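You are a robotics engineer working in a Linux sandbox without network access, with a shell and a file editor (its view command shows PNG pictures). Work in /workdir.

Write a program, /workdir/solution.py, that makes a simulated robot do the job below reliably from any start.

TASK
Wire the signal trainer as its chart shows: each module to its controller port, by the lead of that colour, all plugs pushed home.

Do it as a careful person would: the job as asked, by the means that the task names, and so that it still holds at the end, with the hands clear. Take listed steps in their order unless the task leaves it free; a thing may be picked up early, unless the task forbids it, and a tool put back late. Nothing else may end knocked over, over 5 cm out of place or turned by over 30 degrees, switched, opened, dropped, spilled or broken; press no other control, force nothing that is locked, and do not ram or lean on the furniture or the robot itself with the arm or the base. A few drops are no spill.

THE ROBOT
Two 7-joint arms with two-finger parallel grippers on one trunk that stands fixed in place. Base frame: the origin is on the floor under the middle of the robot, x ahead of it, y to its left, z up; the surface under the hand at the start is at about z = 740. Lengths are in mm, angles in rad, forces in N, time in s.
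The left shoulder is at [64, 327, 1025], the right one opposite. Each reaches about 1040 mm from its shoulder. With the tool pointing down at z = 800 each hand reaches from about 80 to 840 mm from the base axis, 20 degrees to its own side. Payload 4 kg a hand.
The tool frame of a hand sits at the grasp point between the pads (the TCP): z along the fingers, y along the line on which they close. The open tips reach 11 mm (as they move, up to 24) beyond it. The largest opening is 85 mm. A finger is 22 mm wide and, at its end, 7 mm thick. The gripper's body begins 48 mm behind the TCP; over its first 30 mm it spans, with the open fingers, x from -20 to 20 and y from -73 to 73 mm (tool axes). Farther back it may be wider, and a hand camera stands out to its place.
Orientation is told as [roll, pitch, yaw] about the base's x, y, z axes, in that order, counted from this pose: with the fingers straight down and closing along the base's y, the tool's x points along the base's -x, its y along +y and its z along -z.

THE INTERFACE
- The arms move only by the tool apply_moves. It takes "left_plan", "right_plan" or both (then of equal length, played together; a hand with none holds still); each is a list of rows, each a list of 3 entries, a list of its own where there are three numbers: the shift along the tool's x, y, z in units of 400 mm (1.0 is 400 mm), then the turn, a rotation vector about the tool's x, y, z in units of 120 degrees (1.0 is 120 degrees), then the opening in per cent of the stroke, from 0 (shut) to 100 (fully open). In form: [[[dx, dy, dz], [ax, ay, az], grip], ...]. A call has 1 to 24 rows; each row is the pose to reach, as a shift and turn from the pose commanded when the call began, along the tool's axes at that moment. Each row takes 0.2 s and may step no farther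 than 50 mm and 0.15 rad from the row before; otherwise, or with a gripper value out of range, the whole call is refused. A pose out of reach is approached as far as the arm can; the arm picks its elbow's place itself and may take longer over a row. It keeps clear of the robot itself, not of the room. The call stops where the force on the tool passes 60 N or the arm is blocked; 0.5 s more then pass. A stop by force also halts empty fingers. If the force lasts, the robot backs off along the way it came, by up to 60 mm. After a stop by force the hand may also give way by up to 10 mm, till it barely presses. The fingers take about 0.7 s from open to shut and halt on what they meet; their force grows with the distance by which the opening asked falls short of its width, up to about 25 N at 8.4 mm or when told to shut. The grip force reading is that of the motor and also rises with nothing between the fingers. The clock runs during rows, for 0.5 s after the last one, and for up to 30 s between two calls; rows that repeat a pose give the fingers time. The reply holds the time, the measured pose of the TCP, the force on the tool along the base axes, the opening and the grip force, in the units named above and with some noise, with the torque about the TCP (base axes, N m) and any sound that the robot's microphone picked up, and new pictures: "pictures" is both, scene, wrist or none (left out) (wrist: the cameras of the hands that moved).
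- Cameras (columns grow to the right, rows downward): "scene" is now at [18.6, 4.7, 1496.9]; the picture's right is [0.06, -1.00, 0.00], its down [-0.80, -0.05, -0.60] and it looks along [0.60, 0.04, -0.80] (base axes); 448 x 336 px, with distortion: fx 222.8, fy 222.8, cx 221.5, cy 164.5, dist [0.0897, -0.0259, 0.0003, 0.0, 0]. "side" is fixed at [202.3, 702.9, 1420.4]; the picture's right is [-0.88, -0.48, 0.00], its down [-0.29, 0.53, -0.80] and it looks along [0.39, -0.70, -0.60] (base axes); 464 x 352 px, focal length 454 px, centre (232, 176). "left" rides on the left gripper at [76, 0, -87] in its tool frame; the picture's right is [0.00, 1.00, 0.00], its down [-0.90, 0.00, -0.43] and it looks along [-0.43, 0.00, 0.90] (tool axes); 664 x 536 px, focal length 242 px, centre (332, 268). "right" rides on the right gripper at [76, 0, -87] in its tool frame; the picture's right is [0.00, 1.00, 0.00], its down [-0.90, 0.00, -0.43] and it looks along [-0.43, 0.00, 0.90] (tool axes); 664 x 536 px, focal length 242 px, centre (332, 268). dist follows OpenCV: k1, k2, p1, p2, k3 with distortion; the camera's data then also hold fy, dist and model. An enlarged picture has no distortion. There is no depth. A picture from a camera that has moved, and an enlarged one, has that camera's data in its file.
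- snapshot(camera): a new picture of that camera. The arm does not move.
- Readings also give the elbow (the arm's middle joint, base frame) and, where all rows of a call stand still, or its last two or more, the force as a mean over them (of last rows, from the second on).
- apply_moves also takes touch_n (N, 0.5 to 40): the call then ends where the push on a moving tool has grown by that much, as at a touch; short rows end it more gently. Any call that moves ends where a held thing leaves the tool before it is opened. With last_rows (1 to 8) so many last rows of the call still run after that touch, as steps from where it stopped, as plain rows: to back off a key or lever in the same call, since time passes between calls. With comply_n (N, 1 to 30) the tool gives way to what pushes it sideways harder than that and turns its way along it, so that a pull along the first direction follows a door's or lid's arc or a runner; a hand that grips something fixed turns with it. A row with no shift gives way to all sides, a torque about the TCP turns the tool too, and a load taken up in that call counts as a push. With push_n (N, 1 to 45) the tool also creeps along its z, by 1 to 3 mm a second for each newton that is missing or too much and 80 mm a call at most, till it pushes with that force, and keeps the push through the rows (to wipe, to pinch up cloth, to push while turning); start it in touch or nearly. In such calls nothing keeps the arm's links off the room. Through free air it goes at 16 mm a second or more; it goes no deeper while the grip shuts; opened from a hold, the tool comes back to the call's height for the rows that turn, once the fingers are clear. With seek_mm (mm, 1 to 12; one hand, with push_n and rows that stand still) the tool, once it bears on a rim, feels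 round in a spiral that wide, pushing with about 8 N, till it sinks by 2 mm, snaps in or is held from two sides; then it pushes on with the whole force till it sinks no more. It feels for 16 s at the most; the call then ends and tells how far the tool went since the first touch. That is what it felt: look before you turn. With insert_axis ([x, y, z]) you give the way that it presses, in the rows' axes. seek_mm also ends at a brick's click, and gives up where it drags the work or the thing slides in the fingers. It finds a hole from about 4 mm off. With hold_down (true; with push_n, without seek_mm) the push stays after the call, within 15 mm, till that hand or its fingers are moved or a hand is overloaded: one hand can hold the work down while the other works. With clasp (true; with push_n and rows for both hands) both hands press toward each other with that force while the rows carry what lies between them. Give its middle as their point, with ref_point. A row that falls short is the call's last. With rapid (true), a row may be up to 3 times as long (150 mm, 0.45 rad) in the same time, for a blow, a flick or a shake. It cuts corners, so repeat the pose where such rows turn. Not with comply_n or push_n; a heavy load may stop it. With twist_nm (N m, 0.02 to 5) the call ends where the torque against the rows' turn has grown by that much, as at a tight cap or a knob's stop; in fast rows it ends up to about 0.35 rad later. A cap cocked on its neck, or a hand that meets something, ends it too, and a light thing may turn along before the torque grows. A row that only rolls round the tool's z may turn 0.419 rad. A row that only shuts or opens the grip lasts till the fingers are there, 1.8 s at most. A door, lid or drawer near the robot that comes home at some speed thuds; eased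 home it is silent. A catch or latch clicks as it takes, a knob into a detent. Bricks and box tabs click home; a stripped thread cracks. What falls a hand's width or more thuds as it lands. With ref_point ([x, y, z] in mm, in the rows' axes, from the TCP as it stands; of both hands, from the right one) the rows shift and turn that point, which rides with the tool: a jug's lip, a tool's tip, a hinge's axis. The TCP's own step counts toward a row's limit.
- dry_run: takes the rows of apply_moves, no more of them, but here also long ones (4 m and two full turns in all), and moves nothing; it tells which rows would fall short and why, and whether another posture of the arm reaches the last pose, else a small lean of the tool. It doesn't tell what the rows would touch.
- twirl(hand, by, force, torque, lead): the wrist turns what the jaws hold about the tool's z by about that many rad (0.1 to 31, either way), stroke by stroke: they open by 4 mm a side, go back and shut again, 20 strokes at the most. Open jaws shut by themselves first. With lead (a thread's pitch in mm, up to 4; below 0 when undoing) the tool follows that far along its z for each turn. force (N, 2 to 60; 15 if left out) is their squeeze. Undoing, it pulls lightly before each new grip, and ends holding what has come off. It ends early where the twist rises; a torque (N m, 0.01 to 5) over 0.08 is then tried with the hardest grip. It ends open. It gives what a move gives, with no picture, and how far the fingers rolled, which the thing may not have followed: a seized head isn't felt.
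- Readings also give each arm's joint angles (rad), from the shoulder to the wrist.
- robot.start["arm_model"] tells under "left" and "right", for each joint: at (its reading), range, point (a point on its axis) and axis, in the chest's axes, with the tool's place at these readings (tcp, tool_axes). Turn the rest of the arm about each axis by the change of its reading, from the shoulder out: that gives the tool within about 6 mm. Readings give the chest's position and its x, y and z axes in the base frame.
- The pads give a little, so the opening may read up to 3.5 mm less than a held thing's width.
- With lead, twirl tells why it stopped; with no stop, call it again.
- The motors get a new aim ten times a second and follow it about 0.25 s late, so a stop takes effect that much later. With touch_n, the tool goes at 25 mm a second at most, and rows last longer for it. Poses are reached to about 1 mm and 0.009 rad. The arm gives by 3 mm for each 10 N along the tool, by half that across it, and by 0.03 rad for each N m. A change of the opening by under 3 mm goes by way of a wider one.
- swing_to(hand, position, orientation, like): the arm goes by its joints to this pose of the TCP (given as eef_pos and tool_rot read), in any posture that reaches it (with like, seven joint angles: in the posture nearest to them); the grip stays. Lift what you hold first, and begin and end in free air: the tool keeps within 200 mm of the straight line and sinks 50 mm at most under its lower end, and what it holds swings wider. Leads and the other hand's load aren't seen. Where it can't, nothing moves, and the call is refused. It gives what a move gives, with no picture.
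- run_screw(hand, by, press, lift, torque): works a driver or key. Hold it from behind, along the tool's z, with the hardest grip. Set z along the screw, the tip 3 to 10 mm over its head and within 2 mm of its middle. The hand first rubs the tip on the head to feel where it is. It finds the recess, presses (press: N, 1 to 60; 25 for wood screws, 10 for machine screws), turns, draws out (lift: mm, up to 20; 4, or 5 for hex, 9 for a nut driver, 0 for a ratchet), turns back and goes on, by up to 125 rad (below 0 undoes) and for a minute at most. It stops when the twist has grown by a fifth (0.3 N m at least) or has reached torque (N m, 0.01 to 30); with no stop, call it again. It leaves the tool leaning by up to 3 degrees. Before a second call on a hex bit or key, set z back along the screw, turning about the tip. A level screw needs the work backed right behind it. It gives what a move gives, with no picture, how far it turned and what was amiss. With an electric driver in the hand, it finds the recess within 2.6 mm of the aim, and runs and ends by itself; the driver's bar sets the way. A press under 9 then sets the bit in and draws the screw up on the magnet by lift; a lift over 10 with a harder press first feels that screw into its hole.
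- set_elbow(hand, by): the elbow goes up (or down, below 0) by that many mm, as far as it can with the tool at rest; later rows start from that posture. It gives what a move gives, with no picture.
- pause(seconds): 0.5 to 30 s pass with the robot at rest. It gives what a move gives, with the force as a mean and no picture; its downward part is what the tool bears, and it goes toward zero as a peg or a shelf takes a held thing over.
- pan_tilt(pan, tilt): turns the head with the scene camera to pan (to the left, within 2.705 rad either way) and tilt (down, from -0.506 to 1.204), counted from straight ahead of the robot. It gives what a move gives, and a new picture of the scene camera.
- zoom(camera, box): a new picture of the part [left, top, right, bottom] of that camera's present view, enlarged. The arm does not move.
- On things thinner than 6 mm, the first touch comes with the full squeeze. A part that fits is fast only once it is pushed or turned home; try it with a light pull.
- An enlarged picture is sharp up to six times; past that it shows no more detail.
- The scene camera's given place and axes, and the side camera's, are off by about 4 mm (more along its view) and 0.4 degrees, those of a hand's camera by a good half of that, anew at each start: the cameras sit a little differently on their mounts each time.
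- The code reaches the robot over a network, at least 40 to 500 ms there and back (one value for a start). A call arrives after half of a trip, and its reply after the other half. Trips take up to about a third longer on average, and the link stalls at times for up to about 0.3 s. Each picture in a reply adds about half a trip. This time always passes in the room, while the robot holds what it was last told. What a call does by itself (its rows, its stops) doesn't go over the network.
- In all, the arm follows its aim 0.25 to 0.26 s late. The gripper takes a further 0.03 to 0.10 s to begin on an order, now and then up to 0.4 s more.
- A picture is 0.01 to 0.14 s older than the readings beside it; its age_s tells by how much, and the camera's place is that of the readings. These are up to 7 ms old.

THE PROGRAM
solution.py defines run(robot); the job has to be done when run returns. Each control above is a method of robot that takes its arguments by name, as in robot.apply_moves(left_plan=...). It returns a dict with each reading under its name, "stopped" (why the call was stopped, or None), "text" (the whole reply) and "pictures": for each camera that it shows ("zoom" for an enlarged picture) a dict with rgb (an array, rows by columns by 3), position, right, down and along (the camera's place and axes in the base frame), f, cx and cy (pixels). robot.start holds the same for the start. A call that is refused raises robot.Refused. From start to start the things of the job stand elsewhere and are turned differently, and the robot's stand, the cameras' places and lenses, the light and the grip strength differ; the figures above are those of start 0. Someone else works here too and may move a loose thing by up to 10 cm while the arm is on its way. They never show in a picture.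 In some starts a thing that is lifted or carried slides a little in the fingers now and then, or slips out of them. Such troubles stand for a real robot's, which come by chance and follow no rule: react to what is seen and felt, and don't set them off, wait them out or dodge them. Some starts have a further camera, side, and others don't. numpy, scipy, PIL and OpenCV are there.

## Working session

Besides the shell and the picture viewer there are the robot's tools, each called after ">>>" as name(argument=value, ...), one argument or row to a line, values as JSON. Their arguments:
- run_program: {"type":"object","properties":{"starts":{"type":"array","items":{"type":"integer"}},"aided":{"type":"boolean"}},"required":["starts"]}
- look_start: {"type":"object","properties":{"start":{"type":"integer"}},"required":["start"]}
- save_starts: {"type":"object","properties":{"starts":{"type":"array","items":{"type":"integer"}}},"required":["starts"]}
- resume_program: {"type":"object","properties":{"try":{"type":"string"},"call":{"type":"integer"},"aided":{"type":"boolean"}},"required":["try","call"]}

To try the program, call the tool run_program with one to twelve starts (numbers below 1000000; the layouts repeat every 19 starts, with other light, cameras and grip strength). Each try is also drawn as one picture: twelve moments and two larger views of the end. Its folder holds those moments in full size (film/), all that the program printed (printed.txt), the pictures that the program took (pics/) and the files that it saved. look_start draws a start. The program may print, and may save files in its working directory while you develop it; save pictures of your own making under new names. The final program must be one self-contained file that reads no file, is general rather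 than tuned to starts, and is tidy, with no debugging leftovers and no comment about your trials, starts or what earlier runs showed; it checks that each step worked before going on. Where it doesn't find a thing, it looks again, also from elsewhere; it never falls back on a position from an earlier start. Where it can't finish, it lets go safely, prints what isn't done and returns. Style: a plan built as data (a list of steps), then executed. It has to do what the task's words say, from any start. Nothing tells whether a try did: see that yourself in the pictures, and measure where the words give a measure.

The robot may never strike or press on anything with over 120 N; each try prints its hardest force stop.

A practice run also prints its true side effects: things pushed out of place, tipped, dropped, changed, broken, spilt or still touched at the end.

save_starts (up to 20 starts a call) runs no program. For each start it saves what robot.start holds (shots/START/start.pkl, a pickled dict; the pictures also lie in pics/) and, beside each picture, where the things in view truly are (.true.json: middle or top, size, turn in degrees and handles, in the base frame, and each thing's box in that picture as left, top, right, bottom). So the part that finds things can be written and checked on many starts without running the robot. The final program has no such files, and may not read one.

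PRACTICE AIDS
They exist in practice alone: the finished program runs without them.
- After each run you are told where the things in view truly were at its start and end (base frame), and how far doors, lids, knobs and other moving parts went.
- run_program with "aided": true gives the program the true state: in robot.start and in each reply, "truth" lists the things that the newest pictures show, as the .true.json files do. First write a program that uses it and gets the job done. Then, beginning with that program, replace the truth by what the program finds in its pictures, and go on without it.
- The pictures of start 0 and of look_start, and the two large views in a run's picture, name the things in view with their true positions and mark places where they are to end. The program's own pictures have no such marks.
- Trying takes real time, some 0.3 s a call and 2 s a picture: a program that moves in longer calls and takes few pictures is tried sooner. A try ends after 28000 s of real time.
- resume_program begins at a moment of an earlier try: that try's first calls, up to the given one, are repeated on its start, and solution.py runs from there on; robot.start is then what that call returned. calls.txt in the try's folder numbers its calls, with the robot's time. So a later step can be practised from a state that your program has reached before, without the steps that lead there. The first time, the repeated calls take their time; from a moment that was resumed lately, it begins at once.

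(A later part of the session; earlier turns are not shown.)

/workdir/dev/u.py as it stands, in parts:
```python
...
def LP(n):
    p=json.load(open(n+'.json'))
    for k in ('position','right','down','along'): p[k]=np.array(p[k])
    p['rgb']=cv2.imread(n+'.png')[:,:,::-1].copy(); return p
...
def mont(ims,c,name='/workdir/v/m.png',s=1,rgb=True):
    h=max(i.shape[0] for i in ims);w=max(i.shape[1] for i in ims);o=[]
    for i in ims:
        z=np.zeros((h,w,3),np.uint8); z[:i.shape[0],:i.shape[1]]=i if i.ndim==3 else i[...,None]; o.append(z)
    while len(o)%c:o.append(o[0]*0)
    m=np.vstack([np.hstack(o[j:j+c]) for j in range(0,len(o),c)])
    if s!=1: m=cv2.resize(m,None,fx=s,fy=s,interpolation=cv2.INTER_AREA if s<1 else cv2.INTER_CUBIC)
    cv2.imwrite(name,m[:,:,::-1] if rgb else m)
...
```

```bash
cd /workdir && awk '/===== connect the red lead at LAMP and OUT B 783.8/,/===== connect the blue lead at VALVE and OUT A 1093/' runs/010_start4/log.txt | cut -c1-330; ls runs/010_start4 runs/010_start4/film; grep -nE "^ *[0-9]+" runs/010_start4/calls.txt | awk '$0 ~ /8[0-3][0-9]\.[0-9]/' | cut -c1-200 | head -30
```

```text
  # ===== connect the red lead at LAMP and OUT B 783.8
  # survey {'red': [(102, -129, -6)]} seated 7
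  # fit [ 542.79 -109.22  747.32] [16.5 -0.1 -6.8] 1.0
  # truth err [ 0.78 -0.45 -0.68] None yaw 0.2 tilt 90 0.1
  # saved 9 {'red': 154, 'yellow': 0, 'green': 0, 'blue': 486}
  # rest [ 165.   -150.      6.35] -28.61211906881368 33.0
  # set aside right 12.7 24.7 [ 8.42 -1.38 23.15]
  # gripped 13.3 [ 0.51 -0.23  0.2 ] [0.03 0.06 0.67]
    ### 831.2 apply_moves ["stopped in row 7 (right hand): the force on the tool changed by as much as was asked; the commanded pose now lies on the row's line, as far along as t"]
    ### 837.8 apply_moves ['stops so far: 1, the hardest at 67 N', 'stopped in row 4 (right hand): the force on the tool passed its limit at 67 N (the readings are from after the stop); the commanded pose is now the me']
  # ===== connect the red lead at LAMP and OUT B 837.8
    ### 842.5 swing_to ['heard: pop', 'stops so far: 1, the hardest at 67 N']
  # survey {'red': [(135, -180, -60)], 'blue': [(101, -86, 36)]} seated 6
    ### 851.1 swing_to ['stops so far: 1, the hardest at 67 N']
    ### 852.9 apply_moves ['stops so far: 1, the hardest at 67 N']
    ### 855.1 apply_moves ['stops so far: 1, the hardest at 67 N']
    ### 857.0 apply_moves ['stops so far: 1, the hardest at 67 N']
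  # fit [ 511.98 -157.78  748.23] [ 24.3   0.4 -61.1] 1.0
  # truth err [ 0.94 -0.53  0.22] None yaw -0.1 tilt 90 -0.4
  # saved 10 {'red': 41, 'yellow': 0, 'green': 0, 'blue': 563}
  # grasp right 1.0 24.0 -4 0.2
  # target Target(colour='red', socket='LAMP', mate='OUT B') [ 138.41 -177.3     8.63]
    ### 863.8 apply_moves ['stops so far: 1, the hardest at 67 N']
    ### 865.2 apply_moves ['stops so far: 1, the hardest at 67 N']
    ### 867.0 apply_moves ['stops so far: 1, the hardest at 67 N']
    ### 868.3 apply_moves ['stops so far: 1, the hardest at 67 N']
    ### 869.5 apply_moves ['stops so far: 1, the hardest at 67 N']
    ### 870.8 apply_moves ['stops so far: 1, the hardest at 67 N']
    ### 872.0 apply_moves ['stops so far: 1, the hardest at 67 N']
    ### 874.7 apply_moves ['stops so far: 1, the hardest at 67 N']
    ### 876.3 apply_moves ['stops so far: 1, the hardest at 67 N']
  # gripped 15.4 [-0.74  0.08  1.03] [-0.12 -0.03 -0.03]
    ### 878.8 apply_moves ['stops so far: 1, the hardest at 67 N']
    ### 882.1 apply_moves ['stops so far: 1, the hardest at 67 N']
    ### 884.6 apply_moves ['stops so far: 1, the hardest at 67 N']
  # fit [ 611.66 -160.2   783.4 ] [21.6 -2.4 -0.7] 1.0
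  # ring score 0.9492191
  # held [-4.11  0.   20.26] [-4.51 -0.84 20.95] tip shift [-0.61 -1.04 -0.45] 1.0 ring [ 0.   -0.11  0.09]
  # truth err [ 0.65 -0.22 -0.52] [ 0.13  0.63 -0.01] yaw -0.7 tilt 92 2.4
    ### 887.4 apply_moves ['stops so far: 1, the hardest at 67 N']
    ### 888.6 apply_moves ['stops so far: 1, the hardest at 67 N']
    ### 889.8 apply_moves ['stops so far: 1, the hardest at 67 N']
    ### 891.2 apply_moves ['stops so far: 1, the hardest at 67 N']
  # aim [-2.06 -0.4  -0.14]
  # pushed [-2.06 -0.4  -0.14] [ 0.6  0.6 -0.9] []
    ### 894.0 apply_moves ['stops so far: 1, the hardest at 67 N']
  # pushed [4.54 0.1  0.26] [-2.3  -1.66  1.07] []
    ### 896.5 apply_moves ['stops so far: 1, the hardest at 67 N']
  # pushed [9.04 0.1  0.56] [-5.26 -1.95  1.77] []
    ### 898.9 apply_moves ['heard: snap', 'stops so far: 1, the hardest at 67 N']
  # pushed [13.94 -0.1   0.76] [-8.14 -1.73  2.87] ['heard: snap']
    ### 900.7 apply_moves ['stops so far: 1, the hardest at 67 N']
  # pushed [14.64 -0.1   0.66] [-8.97 -1.47  3.1 ] ['heard: snap']
    ### 902.3 apply_moves ['stops so far: 1, the hardest at 67 N']
  # pushed [14.74 -0.1   0.66] [-10.48  -2.1    3.35] ['heard: snap']
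    ### 904.0 apply_moves ['stops so far: 1, the hardest at 67 N']
  # pushed [14.84 -0.1   0.76] [-13.53  -2.77   4.61] ['heard: snap']
    ### 905.8 apply_moves ['stops so far: 1, the hardest at 67 N']
    ### 907.5 apply_moves ['stops so far: 1, the hardest at 67 N']
    ### 909.1 apply_moves ['stops so far: 1, the hardest at 67 N']
  # eased [14.64 -0.2   0.56] [-3.62 -0.09  0.26] ['heard: snap']
    ### 910.5 apply_moves ['stops so far: 1, the hardest at 67 N']
    ### 912.2 apply_moves ['stops so far: 1, the hardest at 67 N']
    ### 913.8 apply_moves ['stops so far: 1, the hardest at 67 N']
  # ===== check the blue lead at VALVE 913.8
    ### 915.8 swing_to ['stops so far: 1, the hardest at 67 N']
    ### 917.0 apply_moves ['stops so far: 1, the hardest at 67 N']
    ### 919.1 apply_moves ['stops so far: 1, the hardest at 67 N']
    ### 921.1 apply_moves ['stops so far: 1, the hardest at 67 N']
  # fit [ 633.07 -249.87  784.19] [38.3 -0.6  0.3] 1.0
  # check VALVE [-3.37  0.59 -0.41] 1.0
  # truth err [ 0.07  0.15 -0.79] None yaw 0.3 tilt 90 0.6
  # grasp right 1.0 24.0 -4 0.2
    ### 927.7 apply_moves ['stops so far: 1, the hardest at 67 N']
    ### 929.1 apply_moves ['stops so far: 1, the hardest at 67 N']
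    ### 930.9 apply_moves ['stops so far: 1, the hardest at 67 N']
    ### 933.8 apply_moves ['stops so far: 1, the hardest at 67 N']
    ### 935.2 apply_moves ['stops so far: 1, the hardest at 67 N']
  # gripped 15.9 [-0.43 -0.5  -0.72] [-0.25  0.13  0.04]
  # pushed [10.48  0.06 -0.19] [-0.25  0.13  0.04] []
    ### 937.7 apply_moves ['stops so far: 1, the hardest at 67 N']
  # pushed [13.08  0.26 -0.39] [-8.17  0.84  2.96] []
    ### 939.5 apply_moves ['stops so far: 1, the hardest at 67 N']
  # pushed [14.18  0.36 -0.09] [-9.98  0.36  3.51] []
    ### 941.2 apply_moves ['stops so far: 1, the hardest at 67 N']
  # pushed [14.28  0.36  0.01] [-13.45  -0.56   4.34] []
    ### 942.8 apply_moves ['stops so far: 1, the hardest at 67 N']
  # pushed [14.28  0.46  0.01] [-15.96  -0.58   4.98] []
    ### 944.5 apply_moves ['stops so far: 1, the hardest at 67 N']
  # pushed [14.38  0.46  0.01] [-17.48  -0.97   5.53] []
    ### 946.1 apply_moves ['stops so far: 1, the hardest at 67 N']
  # pushed [14.48  0.56 -0.09] [-21.4   -1.23   6.98] []
    ### 948.1 apply_moves ['stops so far: 1, the hardest at 67 N']
    ### 950.0 apply_moves ['stops so far: 1, the hardest at 67 N']
    ### 951.7 apply_moves ['stops so far: 1, the hardest at 67 N']
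    ### 953.1 apply_moves ['stops so far: 1, the hardest at 67 N']
    ### 954.6 apply_moves ['stops so far: 1, the hardest at 67 N']
  # eased [14.38  0.46 -0.29] [-2.81  0.7  -2.38] []
    ### 956.0 apply_moves ['stops so far: 1, the hardest at 67 N']
    ### 957.6 apply_moves ['stops so far: 1, the hardest at 67 N']
    ### 959.5 apply_moves ['stops so far: 1, the hardest at 67 N']
  # ===== check the blue lead at VALVE 959.5
    ### 961.1 swing_to ['stops so far: 1, the hardest at 67 N']
    ### 962.4 apply_moves ['stops so far: 1, the hardest at 67 N']
    ### 964.5 apply_moves ['stops so far: 1, the hardest at 67 N']
    ### 966.4 apply_moves ['stops so far: 1, the hardest at 67 N']
  # fit [ 636.82 -250.18  784.  ] [38.4 -0.   0.6] 0.89
  # check VALVE [ 0.37  0.27 -0.6 ] 0.89
  # truth err [ 0.82 -0.16 -1.  ] None yaw -0.4 tilt 90 0.0
  # ===== check the red lead at LAMP 966.4
    ### 971.7 swing_to ['stops so far: 1, the hardest at 67 N']
    ### 973.0 apply_moves ['stops so far: 1, the hardest at 67 N']
    ### 975.1 apply_moves ['stops so far: 1, the hardest at 67 N']
    ### 977.1 apply_moves ['stops so far: 1, the hardest at 67 N']
  # fit [ 636.49 -160.06  783.85] [24.6 -0.8 -0.1] 0.89
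  # check LAMP [ 0.1   0.26 -0.75] 0.89
  # truth err [ 0.49 -0.06 -1.12] None yaw -0.1 tilt 91 0.8
  # ===== check the red lead at OUT B 977.1
    ### 982.2 swing_to ['stops so far: 1, the hardest at 67 N']
    ### 983.4 apply_moves ['stops so far: 1, the hardest at 67 N']
    ### 985.6 apply_moves ['stops so far: 1, the hardest at 67 N']
    ### 987.5 apply_moves ['stops so far: 1, the hardest at 67 N']
  # fit [636.07 -64.14 785.65] [ 2.3 -0.1  0.2] 0.87
  # check OUT B [-0.26  0.19  1.05] 0.87
  # truth err [ 0.07 -0.14  0.66] None yaw 0.2 tilt 90 0.1
  # ===== check the green lead at IN B 987.5
    ### 996.4 swing_to ['stops so far: 1, the hardest at 67 N']
    ### 1001.3 swing_to ['stops so far: 1, the hardest at 67 N']
    ### 1002.5 apply_moves ['stops so far: 1, the hardest at 67 N']
    ### 1004.6 apply_moves ['stops so far: 1, the hardest at 67 N']
    ### 1006.6 apply_moves ['stops so far: 1, the hardest at 67 N']
  # fit [636.49  52.04 784.78] [ 2.7 -0.2  0.1] 0.95
  # check IN B [0.23 0.38 0.18] 0.95
  # truth err [ 0.49  0.04 -0.21] None yaw 0.1 tilt 90 0.2
  # ===== check the yellow lead at IN A 1006.6
    ### 1010.1 swing_to ['stops so far: 1, the hardest at 67 N']
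    ### 1011.5 apply_moves ['stops so far: 1, the hardest at 67 N']
    ### 1013.7 apply_moves ['stops so far: 1, the hardest at 67 N']
    ### 1015.6 apply_moves ['stops so far: 1, the hardest at 67 N']
  # fit [636.97 104.09 784.33] [ 1.  -0.2  0.3] 0.9
  # check IN A [ 0.75  0.44 -0.27] 0.9
  # truth err [ 0.97  0.1  -0.66] None yaw 0.3 tilt 90 0.2
  # ===== check the yellow lead at SENSOR 1015.6
    ### 1021.4 swing_to ['stops so far: 1, the hardest at 67 N']
    ### 1022.7 apply_moves ['stops so far: 1, the hardest at 67 N']
    ### 1024.8 apply_moves ['stops so far: 1, the hardest at 67 N']
    ### 1026.8 apply_moves ['stops so far: 1, the hardest at 67 N']
  # fit [636.53 199.75 784.98] [-0.5  1.   0.3] 0.92
  # check SENSOR [0.36 0.09 0.38] 0.92
  # truth err [ 0.53 -0.24 -0.05] None yaw 0.3 tilt 90 -1.0
  # ===== check the green lead at BUTTON 1026.8
    ### 1032.6 swing_to ['stops so far: 1, the hardest at 67 N']
    ### 1033.8 apply_moves ['stops so far: 1, the hardest at 67 N']
    ### 1036.0 apply_moves ['stops so far: 1, the hardest at 67 N']
    ### 1037.9 apply_moves ['stops so far: 1, the hardest at 67 N']
  # fit [636.45 289.65 784.03] [-26.7  -0.4   0.8] 0.9
  # check BUTTON [ 0.35  0.02 -0.57] 0.9
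  # truth err [ 0.45 -0.32 -0.96] None yaw -179.2 tilt 91 0.4
    ### 1045.4 swing_to ['stops so far: 1, the hardest at 67 N']
  # survey {'blue': [(16, -110, 0)]} seated 7
  # ===== connect the blue lead at VALVE and OUT A 1045.4
  # survey {'blue': [(16, -110, 0)]} seated 7
    ### 1055.5 swing_to ['stops so far: 1, the hardest at 67 N']
    ### 1056.7 apply_moves ['stops so far: 1, the hardest at 67 N']
    ### 1058.8 apply_moves ['stops so far: 1, the hardest at 67 N']
    ### 1060.7 apply_moves ['stops so far: 1, the hardest at 67 N']
  # fit [626.57 -89.53 748.39] [0.1 9.5 2.1] 1.0
  # truth err [ 0.54 -0.46  0.06] None yaw 0.1 tilt 80 -9.5
  # saved 11 {'red': 8317, 'yellow': 0, 'green': 0, 'blue': 982}
  # rest [  90.   -125.      6.35] 0.03577068772748241 33.95585369269929
  # set aside right 3.6 15.6 [-41.    -2.2   22.35]
    ### 1069.3 apply_moves ['stops so far: 1, the hardest at 67 N']
    ### 1070.7 apply_moves ['stops so far: 1, the hardest at 67 N']
    ### 1072.5 apply_moves ['stops so far: 1, the hardest at 67 N']
    ### 1073.8 apply_moves ['stops so far: 1, the hardest at 67 N']
    ### 1075.0 apply_moves ['stops so far: 1, the hardest at 67 N']
    ### 1077.7 apply_moves ['stops so far: 1, the hardest at 67 N']
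    ### 1079.1 apply_moves ['stops so far: 1, the hardest at 67 N']
  # gripped 5.7 [-0.27 -0.41  1.  ] [-0.03 -0.65  0.13]
    ### 1081.7 apply_moves ['stops so far: 1, the hardest at 67 N']
    ### 1083.6 apply_moves ['stops so far: 1, the hardest at 67 N']
    ### 1085.7 apply_moves ['stops so far: 1, the hardest at 67 N']
    ### 1088.3 apply_moves ['stops so far: 1, the hardest at 67 N']
    ### 1089.8 apply_moves ['stops so far: 1, the hardest at 67 N']
    ### 1091.5 apply_moves ['stops so far: 1, the hardest at 67 N']
    ### 1093.4 apply_moves ['stops so far: 1, the hardest at 67 N']
  # ===== connect the blue lead at VALVE and OUT A 1093.4
runs/010_start4:
calls.txt
close01.pkl
close02.pkl
close03.pkl
close04.pkl
close05.pkl
close06.pkl
close07.pkl
close08.pkl
close09.pkl
close10.pkl
close11.pkl
close12.pkl
film
film.png
log.txt
pics
printed.txt
solution.py

runs/010_start4/film:
00_0s.png
01_76s.png
02_172s.png
03_307s.png
04_528s.png
05_710s.png
06_859s.png
07_1008s.png
08_1139s.png
09_1207s.png
10_1247s.png
11_1275s.png
384:384 801.6 s apply_moves
385:385 801.9 s zoom
386:386 803.5 s snapshot
387:387 809.5 s apply_moves
388:388 810.9 s apply_moves
389:389 812.8 s apply_moves
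390:390 814.0 s apply_moves
391:391 815.3 s apply_moves
392:392 816.6 s apply_moves
393:393 817.8 s apply_moves
394:394 820.6 s apply_moves
395:395 822.2 s apply_moves
396:396 824.9 s apply_moves
397:397 826.8 s apply_moves
398:398 829.1 s apply_moves
399:399 831.2 s apply_moves
400:400 834.2 s apply_moves
401:401 835.9 s apply_moves
402:402 837.8 s apply_moves
```

View /workdir/runs/010_start4/film.png

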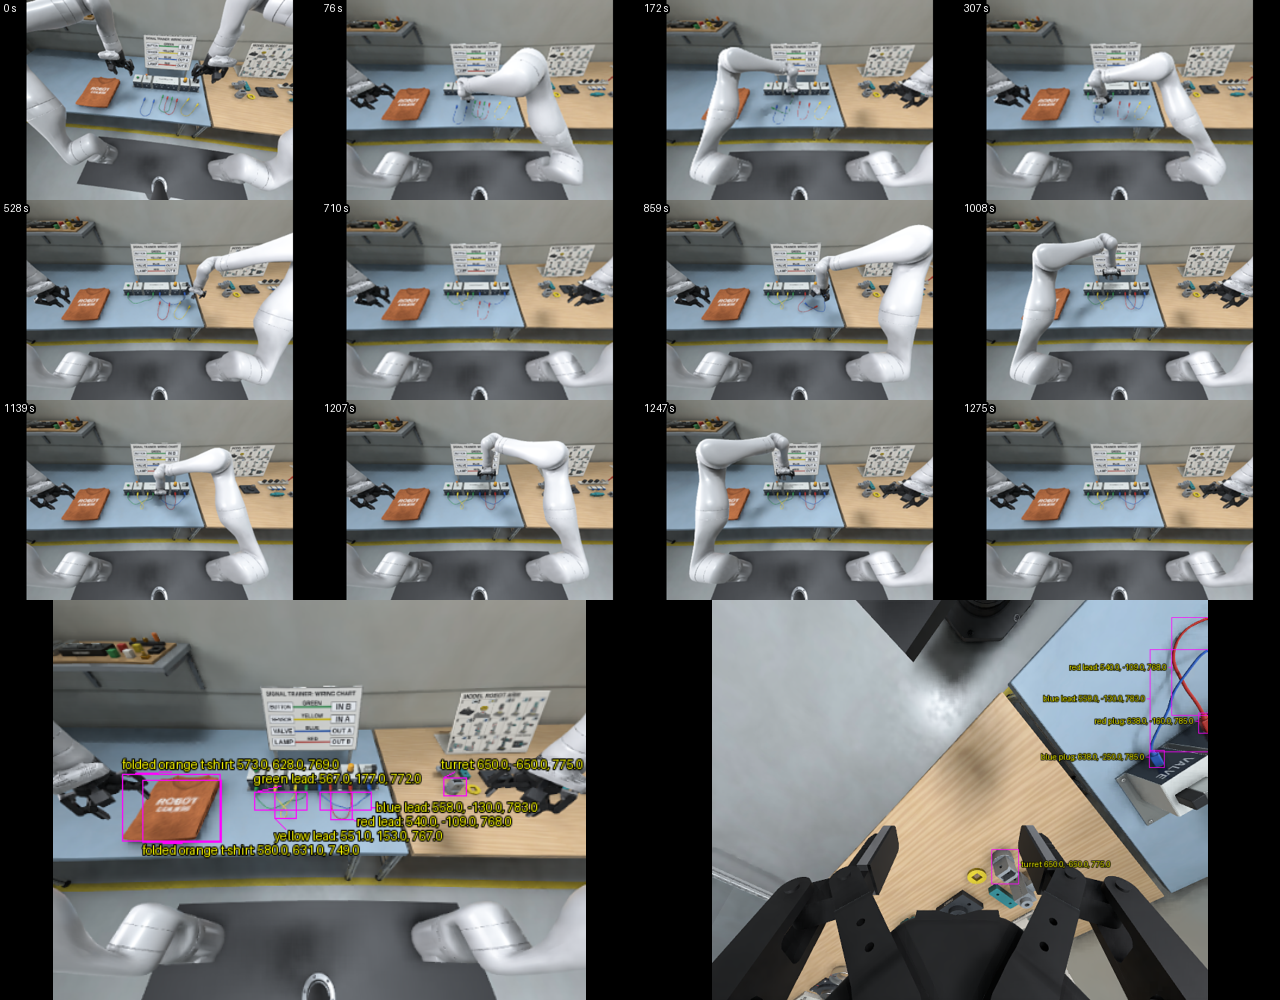

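```bash
cd /workdir && cat dev/u.py dev/close.py dev/last.py; sed -n 372,412p runs/010_start4/calls.txt | tr '\n' ';'; ls runs/010_start4/pics | tr '\n' ' ' | cut -c1-200; ls runs/010_start4/pics | grep -E "^(3[7-9]|40|41)" | tr '\n' ' '
```

```text
import pickle,cv2,numpy as np,json,glob,os
def L(n): return pickle.load(open(n+'.pkl','rb'))[0]
def LP(n):
    p=json.load(open(n+'.json'))
    for k in ('position','right','down','along'): p[k]=np.array(p[k])
    p['rgb']=cv2.imread(n+'.png')[:,:,::-1].copy(); return p
def ray(p,u,v):
    d=p['along']+p['right']*(u-p['cx'])/p['f']+p['down']*(v-p['cy'])/p['f']; return d/np.linalg.norm(d)
def proj(p,X):
    d=np.asarray(X,float)-p['position']; z=d@p['along']
    return np.stack([p['cx']+p['f']*(d@p['right'])/z,p['cy']+p['f']*(d@p['down'])/z],-1)
def tri(obs):
    A=np.zeros((3,3));b=np.zeros(3)
    for p,u,v in obs:
        d=ray(p,u,v);M=np.eye(3)-np.outer(d,d);A+=M;b+=M@p['position']
    X=np.linalg.solve(A,b); return X,[np.round(proj(p,X)-[u,v],1) for p,u,v in obs]
def onz(p,u,v,z):
    d=ray(p,u,v); return p['position']+d*(z-p['position'][2])/d[2]
def ortho(p,o,a,b,na,nb,res):
    g=np.asarray(o,float)+np.arange(na)[None,:,None]*res*np.asarray(a,float)+np.arange(nb)[:,None,None]*res*np.asarray(b,float)
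    uv=proj(p,g).astype(np.float32); return cv2.remap(p['rgb'],uv[...,0],uv[...,1],cv2.INTER_CUBIC)
def mont(ims,c,name='/workdir/v/m.png',s=1,rgb=True):
    h=max(i.shape[0] for i in ims);w=max(i.shape[1] for i in ims);o=[]
    for i in ims:
        z=np.zeros((h,w,3),np.uint8); z[:i.shape[0],:i.shape[1]]=i if i.ndim==3 else i[...,None]; o.append(z)
    while len(o)%c:o.append(o[0]*0)
    m=np.vstack([np.hstack(o[j:j+c]) for j in range(0,len(o),c)])
    if s!=1: m=cv2.resize(m,None,fx=s,fy=s,interpolation=cv2.INTER_AREA if s<1 else cv2.INTER_CUBIC)
    cv2.imwrite(name,m[:,:,::-1] if rgb else m)
def overlay(sol,view,plug,half=None):
    im=view.rgb.copy(); h,w=im.shape[:2]
    px=sol.outline(view,plug.colour).astype(int); im[px[:,1],px[:,0]]=[255,255,255]
    yy,xx=np.mgrid[:h,:w]; d=sol.outside_by(view,plug,np.stack([xx.ravel(),yy.ravel()],1).astype(float)).reshape(h,w)
    for c in cv2.findContours((d<0).astype(np.uint8),cv2.RETR_LIST,cv2.CHAIN_APPROX_NONE)[0]: im[c[:,0,1],c[:,0,0]]=[0,255,255]
    cv2.circle(im,tuple(view.project(plug.at(sol.PIN_TIP)).round().astype(int).tolist()),2,(255,0,255),-1)
    if half:
        u,v=view.project(plug.middle).astype(int); im=im[max(0,v-half):v+half,max(0,u-half):u+half]
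    return im
from u import *
import sys,sol as S
def load(n):
    ps,g,p,leads,T=pickle.load(open(n,'rb'))
    return [S.View(x) for x in ps],S.Plug(**g),p and S.Plug(**p),leads,S.Trainer(**T)
if __name__=='__main__':
    ims=[]
    for n in sys.argv[1:]:
        vs,g,p,leads,T=load(n)
        im=vs[2].rgb.copy()
        for k,v in leads.items():
            for q,px in zip(v,vs[2].project(v)):
                z=int(np.clip((q[2]-740)*5,0,255)); cv2.circle(im,tuple(px.astype(int).tolist()),1,(z,0,255-z) if z>20 else (255,255,255),-1)
        if p:
            a,b=vs[2].project([p.at(-14),p.at(28)]).astype(int).tolist(); cv2.line(im,a,b,(0,255,255),1)
        cv2.putText(im,n[5:],(5,20),0,.7,(255,255,255),2); ims.append(im)
    mont(ims,4,s=.6)
from u import *
import sys
# last two head zooms of each run, merged, cropped
ims=[]
for d in sys.argv[1:]:
    ns=[n for n in sorted(glob.glob(d+'/pics/*_zoom.json'),key=lambda n:int(os.path.basename(n).split('_')[0])) if json.load(open(n))['position'][2]>1400]
    ps=[LP(n[:-5]) for n in ns[-2:]]
    ims+= [p['rgb'][20:290] for p in ps]
mont(ims,4,s=0.88)
372 779.1 s apply_moves;373 780.6 s apply_moves;374 782.2 s apply_moves;375 783.8 s apply_moves;376 788.8 s swing_to;377 789.2 s zoom;378 789.7 s zoom;379 796.1 s swing_to;380 797.4 s apply_moves;381 797.7 s zoom;382 799.5 s apply_moves;383 799.9 s zoom;384 801.6 s apply_moves;385 801.9 s zoom;386 803.5 s snapshot;387 809.5 s apply_moves;388 810.9 s apply_moves;389 812.8 s apply_moves;390 814.0 s apply_moves;391 815.3 s apply_moves;392 816.6 s apply_moves;393 817.8 s apply_moves;394 820.6 s apply_moves;395 822.2 s apply_moves;396 824.9 s apply_moves;397 826.8 s apply_moves;398 829.1 s apply_moves;399 831.2 s apply_moves;400 834.2 s apply_moves;401 835.9 s apply_moves;402 837.8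 s apply_moves;403 842.5 s swing_to;404 842.8 s zoom;405 843.3 s zoom;406 851.1 s swing_to;407 852.9 s apply_moves;408 853.2 s zoom;409 855.1 s apply_moves;410 855.4 s zoom;411 857.0 s apply_moves;412 857.4 s zoom;000_left.json 000_left.png 000_right.json 000_right.png 000_scene.json 000_scene.png 000_side.json 000_side.png 004_scene.json 004_scene.png 005_zoom.json 005_zoom.png 006_zoom.json 006_zoom.png 007_z
373_zoom.json 373_zoom.png 374_zoom.json 374_zoom.png 378_zoom.json 378_zoom.png 380_zoom.json 380_zoom.png 382_zoom.json 382_zoom.png 383_scene.json 383_scene.png 396_zoom.json 396_zoom.png 397_scene.json 397_scene.png 417_zoom.json 417_zoom.png 418_zoom.json 418_zoom.png 
```

```bash
cd /workdir && cat src/c_plug.py
```

```text
# ---------------------------------------------------------------- plugs and cables

@dataclass
class Plug:
    """A plug's pose: the middle of its body, and axes whose x points along the pin."""
    colour: str
    middle: np.ndarray
    axes: np.ndarray

    @property
    def yaw(self):
        return bearing(self.axes[:, 0])

    @property
    def pitch(self):
        """How far the pin points up."""
        return float(np.arcsin(self.axes[2, 0]))

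    def at(self, along):
        return self.middle + along * self.axes[:, 0]

    def moved(self, change):
        """Shifted (three numbers) and turned (three more) in its own axes."""
        return Plug(self.colour, self.middle + self.axes @ change[:3], self.axes @ turn(change[3:]))


def plug_stencil(yaw):
    """Weights that a plug seen from above fits: 1 mm a pixel, x to the right and y downward."""
    y, x = np.mgrid[-34:35, -34:35]
    along, aside = x * np.cos(yaw) + y * np.sin(yaw), np.abs(y * np.cos(yaw) - x * np.sin(yaw))
    body = (np.abs(along) < BODY_HALF - 1) & (aside < BODY_RADIUS - 1)
    boot = (along < -BODY_HALF) & (along > BOOT_END - 6) & (aside < 2.5)
    around = (along > BOOT_END) & (along < PIN_TIP) & (aside < 14) & (
        (along > BODY_HALF + 4) | (aside > np.where(along < -BODY_HALF - 5, 6, 10)))
    return (0.75 * body / body.sum() + 0.25 * boot / boot.sum() - 1.2 * around / around.sum()).astype(np.float32)


STENCILS = {yaw: plug_stencil(yaw) for yaw in np.radians(np.arange(-180, 180, 6))}


def spot_plugs(views, colour, points, allowed=True):
    """Rough poses of that colour's plugs on a level grid of points (1 mm apart, along x and y), best first."""
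    seen = np.array([view.shows(points) for view in views])
    cover = sum(view.sample(view.mask(colour), points) for view in views) / np.maximum(seen.sum(0), 1) * allowed
    cover = np.pad(cover.astype(np.float32), 46)
    bulk = cv2.blur(cover, (11, 11))
    found = []
    while bulk.max() > 0.5 and len(found) < 8:
        row, column = np.unravel_index(bulk.argmax(), bulk.shape)
        row, column = np.clip([row, column], 46, np.array(bulk.shape) - 47)
        patch = cover[row - 46:row + 47, column - 46:column + 47]
        fits = {yaw: cv2.minMaxLoc(cv2.matchTemplate(patch, stencil, cv2.TM_CCORR)) for yaw, stencil in STENCILS.items()}
        yaw = max(fits, key=lambda y: fits[y][1])
        _, score, _, (dx, dy) = fits[yaw]
        middle = points[row - 46, column - 46] + [dx - 12, dy - 12, 0]
        found.append((score, Plug(colour, middle, euler(0, 0, yaw))))
        cv2.circle(bulk, (int(column), int(row)), 14, 0, -1)
    plugs = []
    for score, plug in sorted(found, key=lambda f: -f[0]):
        if score > 0.5 and all(np.linalg.norm(plug.at(-5) - other.at(-5)) > 12
                               and not (np.linalg.norm(plug.middle - other.at(-8)) < 14) for other in plugs):
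            plugs.append(plug)
            DEBUG2("spot", colour, round(score, 2), plug.middle[:2].round(), round(np.degrees(plug.yaw)))
    return plugs


def outline(view, colour):
    """Pixels on the edge of that colour, but not where another lead or the picture's border cuts it off."""
    mask = cv2.morphologyEx(view.mask(colour), cv2.MORPH_CLOSE, np.ones((3, 3)))
    hidden = np.pad(sum(view.mask(other) for other in COLOURS if other != colour)[1:-1, 1:-1], 1, constant_values=1)
    hidden = cv2.dilate(hidden, np.ones((9, 9)))
    contours = cv2.findContours(mask.astype(np.uint8), cv2.RETR_EXTERNAL, cv2.CHAIN_APPROX_NONE)[0]
    pixels = np.concatenate([c[::2, 0] for c in contours if len(c) > 40] + [np.zeros((0, 2), int)])
    return pixels[hidden[pixels[:, 1], pixels[:, 0]] == 0].astype(float)


def outside_by(view, plug, pixels):
    """How far (mm) each pixel lies outside the plug's silhouette; below 0 inside it."""
    circle = np.linspace(0, 2 * np.pi, 24, endpoint=False)
    core = np.array([BODY_HALF, BODY_RADIUS, BODY_RADIUS]) - BODY_ROUNDING
    body = np.array(list(itertools.product((-1, 1), repeat=3))) * core
    boot = np.array([[x, r * np.cos(a), r * np.sin(a)]
                     for x, r in zip((-BODY_HALF, BOOT_END), BOOT_RADII) for a in circle[::2]])
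    size = view.depth(plug.middle) / view.f
    distances = []
    for corners, radius in ((body, BODY_ROUNDING), (boot, 0.0)):
        corners = plug.middle + corners @ plug.axes.T
        flat = view.project(corners)
        hull = flat[cv2.convexHull(flat.astype(np.float32), returnPoints=False)[:, 0]]
        edges = hull - np.roll(hull, 1, axis=0)
        angles = np.concatenate([circle, np.arctan2(-edges[:, 0], edges[:, 1])])
        normals = np.array([np.cos(angles), np.sin(angles)])
        support = (flat @ normals + (radius * view.f / view.depth(corners))[:, None]).max(0)
        distances.append((pixels @ normals - support).max(1))
    return (np.min(distances, axis=0) + 0.5) * size


def along_plug(view, plug, pixels):
    """Where along the plug's axis each pixel seems to lie."""
    end, middle = view.project([plug.at(BOOT_END), plug.middle])
    return BOOT_END * ((pixels - middle) @ (end - middle)) / ((end - middle) @ (end - middle))


def fit_plug(views, guess, spread, shaded=(0, 0)):
    """Fits the plug to its outlines, leaving out the cable and a shaded stretch of the plug.  spread: how far off
    the guess may be.  Gives the plug and the share of its outline that agrees."""
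    outlines = [outline(view, guess.colour) for view in views]
    spread, x = np.array(spread), np.zeros(7)

    def misses(x, chosen):
        plug, swelling = guess.moved(x[:6] * spread), 0.15 * x[6]
        return np.concatenate([outside_by(view, plug, pixels) - swelling for view, pixels in zip(views, chosen)])

    def within(reach):
        plug, chosen = guess.moved(x[:6] * spread), []
        for view, pixels in zip(views, outlines):
            along = along_plug(view, plug, pixels)
            chosen.append(pixels[(np.abs(outside_by(view, plug, pixels)) < reach) & (along > BOOT_END)
                                 & ((along <= shaded[0]) | (along >= shaded[1]))])
        return chosen

    for reach in (5.0, 2.5, 1.2):
        chosen = within(reach)
        if min(len(pixels) for pixels in chosen) < 20:
            return guess, 0.0
        weight = np.sqrt(40 * len(views) / sum(len(pixels) for pixels in chosen))
        x = least_squares(lambda x: np.concatenate([misses(x, chosen) * weight / 0.25, x]), x, loss="soft_l1",
                          f_scale=weight * 1.5, max_nfev=25, ftol=1e-4).x
    return guess.moved(x[:6] * spread), float(np.mean(np.abs(misses(x, within(4.0))) < 0.6))


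def best_fit(views, guesses, spread, shaded=(0, 0)):
    """The best of the fits from several guesses.  A later one has to be clearly better."""
    best = (guesses[0], 0.0)
    for guess in guesses:
        fit = fit_plug(views, guess, spread, shaded)
        if fit[1] > best[1] + 0.04:
            best = fit
        if best[1] > 0.95:
            break
    DEBUG("fit", best[0].middle, np.degrees(Rotation.from_matrix(best[0].axes).as_euler("xyz")).round(1), round(best[1], 2))
    return best


def measure_plug(views, guess, table):
    """The pose of the plug near the guess from several close views, or None."""
    points = grid([*guess.middle[:2], table + BODY_RADIUS], [1, 0, 0], [0, 1, 0], 70, 70, 1.0)
    normal, sums, axis = np.zeros((3, 3)), np.zeros(3), []
    for view in views:
        spotted = spot_plugs([view], guess.colour, points)
        if spotted:
            plug = min(spotted, key=lambda p: np.linalg.norm(p.middle - guess.middle))
            ray = unit(plug.middle - view.position)
            normal += np.eye(3) - np.outer(ray, ray)
            sums += (np.eye(3) - np.outer(ray, ray)) @ view.position
            axis.append(plug.axes[:, 0])
    if len(axis) < 2:
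        return None
    middle, yaw = np.linalg.solve(normal, sums), bearing(np.sum(axis, axis=0))
    guesses = [Plug(guess.colour, middle, euler(roll, 0, yaw + flip)) for roll, flip in ((0, 0), (0.8, 0), (0, np.pi))]
    plug, share = best_fit(views, guesses, [6, 6, 8, 0.5, 0.3, 0.3])
    return plug if share > 0.6 and 2 < plug.middle[2] - table < 100 else None


def trace_leads(views, place, table, plug):
    """Points along the middle of each lead round the place, by colour.  The plug, if any, is left out."""
    level = grid([*place[:2], table], [1, 0, 0], [0, 1, 0], 81, 81, 1.5)
    points = level + np.arange(1.8, 90, 1.5)[:, None, None, None] * UP
    insides, hiddens = [], []
    for view in views:
        def sampled(image):
            return view.sample(image, points.reshape(-1, *level.shape[1:])).reshape(points.shape[:3])

        blank = np.zeros(view.rgb.shape[:2], np.float32)
        if plug is not None:
            rows, columns = np.nonzero(cv2.dilate(view.mask(plug.colour), np.ones((3, 3))))
            blank[rows, columns] = outside_by(view, plug, np.column_stack([columns, rows])) < 1.5
        size = view.depth(place) / view.f
        masks = {colour: (view.mask(colour) > blank).astype(np.uint8) for colour in COLOURS}
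        insides.append({c: sampled(np.minimum(size * cv2.distanceTransform(mask, cv2.DIST_L2, 3), CABLE_RADIUS))
                        for c, mask in masks.items()})
        hiddens.append({c: sampled(cv2.dilate(blank + sum(masks.values()) - mask, np.ones((5, 5)))) > 0.5
                        for c, mask in masks.items()})
    leads = {}
    for colour in COLOURS:
        inside, hidden = np.array([i[colour] for i in insides]), np.array([h[colour] for h in hiddens])
        seen = inside > 0.4
        possible = (seen | hidden).all(0) & (seen.sum(0) >= 2) & ndimage.maximum_filter(seen.all(0), (9, 17, 17))
        score = inside.sum(0) / np.maximum(seen.sum(0), 1) * possible
        leads[colour] = points[(score > 0.9) & (score > ndimage.maximum_filter(score, (15, 5, 5)) - 0.25)]
    return leads


class Survey:
    """What views from above show of the table before the trainer."""

    def __init__(self, views, trainer, seated):
        self.points = grid(trainer.at(170, 0, BODY_RADIUS), [1, 0, 0], [0, 1, 0], 230, 540, 1.0)
        self.before = trainer.local(self.points)[..., 0]
        self.seated_colours = set(seated.values())
        self.covers, self.loose = {}, {}
        for colour in COLOURS:
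            cover = np.max([view.sample(view.mask(colour), self.points) for view in views], axis=0)
            self.covers[colour] = (cover > 0.4) & (self.before > 0) & (self.before < TABLE_DEPTH)
            count = 2 - list(seated.values()).count(colour)
            self.loose[colour] = spot_plugs(views, colour, self.points, self.before > 0)[:count] if count else []
        self.gaps = {colour: ndimage.distance_transform_edt(~cover) for colour, cover in self.covers.items()}

    def room(self, plug):
        """How far a plug lying like that is from the other leads."""
        cells = np.array([plug.at(along) - self.points[0, 0] for along in (-20, -5, 10, 22)])[:, 1::-1]
        return min(ndimage.map_coordinates(gap, cells.T, order=0).min()
                   for colour, gap in self.gaps.items() if colour != plug.colour)

    def touches_seated(self, colour):
        return any((self.gaps[other][self.covers[colour]] < 3).any() for other in self.seated_colours - {colour})

    def covered(self, colour):
        """Whether another lead lies on this one, and so cuts it into pieces."""
        labels = ndimage.label(ndimage.binary_dilation(self.covers[colour]), np.ones((3, 3)))[0]
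        return (np.bincount(labels.ravel())[1:] > 150).sum() > 1

    def far_end(self, colour, start):
        """Stands in for a plug that is not to be seen: the bit of its cable that is farthest from the start."""
        points = self.points[self.covers[colour] & (self.before > 50) & (self.before < TABLE_DEPTH - 30)]
        if len(points) < 60:
            return []
        end = points[np.linalg.norm(points - start, axis=1).argmax()]
        return [Plug(colour, end, euler(0, 0, bearing(end - start)))]
```

```bash
cd /workdir && ls runs/010_start4/pics | grep png | awk -F_ '$1>=365 && $1<=430' | tr '\n' ' '; ./py - <<'E'
from u import *
d='runs/010_start4/pics/'
ims=[LP(d+n)['rgb'] for n in ('374_zoom','378_zoom','380_zoom','382_zoom')]
ims+= [LP(n[:-5])['rgb'] for n in sorted(glob.glob(d+'*_zoom.json')) if 395<=int(os.path.basename(n)[:3])<=425][:4]
print([i.shape for i in ims])
mont(ims,4,s=0.7)
E
```

```text
373_zoom.png 374_zoom.png 378_zoom.png 380_zoom.png 382_zoom.png 383_scene.png 396_zoom.png 397_scene.png 417_zoom.png 418_zoom.png 422_zoom.png 424_zoom.png 426_zoom.png 427_scene.png [(333, 448, 3), (536, 664, 3), (536, 664, 3), (536, 664, 3), (536, 664, 3), (333, 448, 3), (333, 448, 3), (536, 664, 3)]
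```

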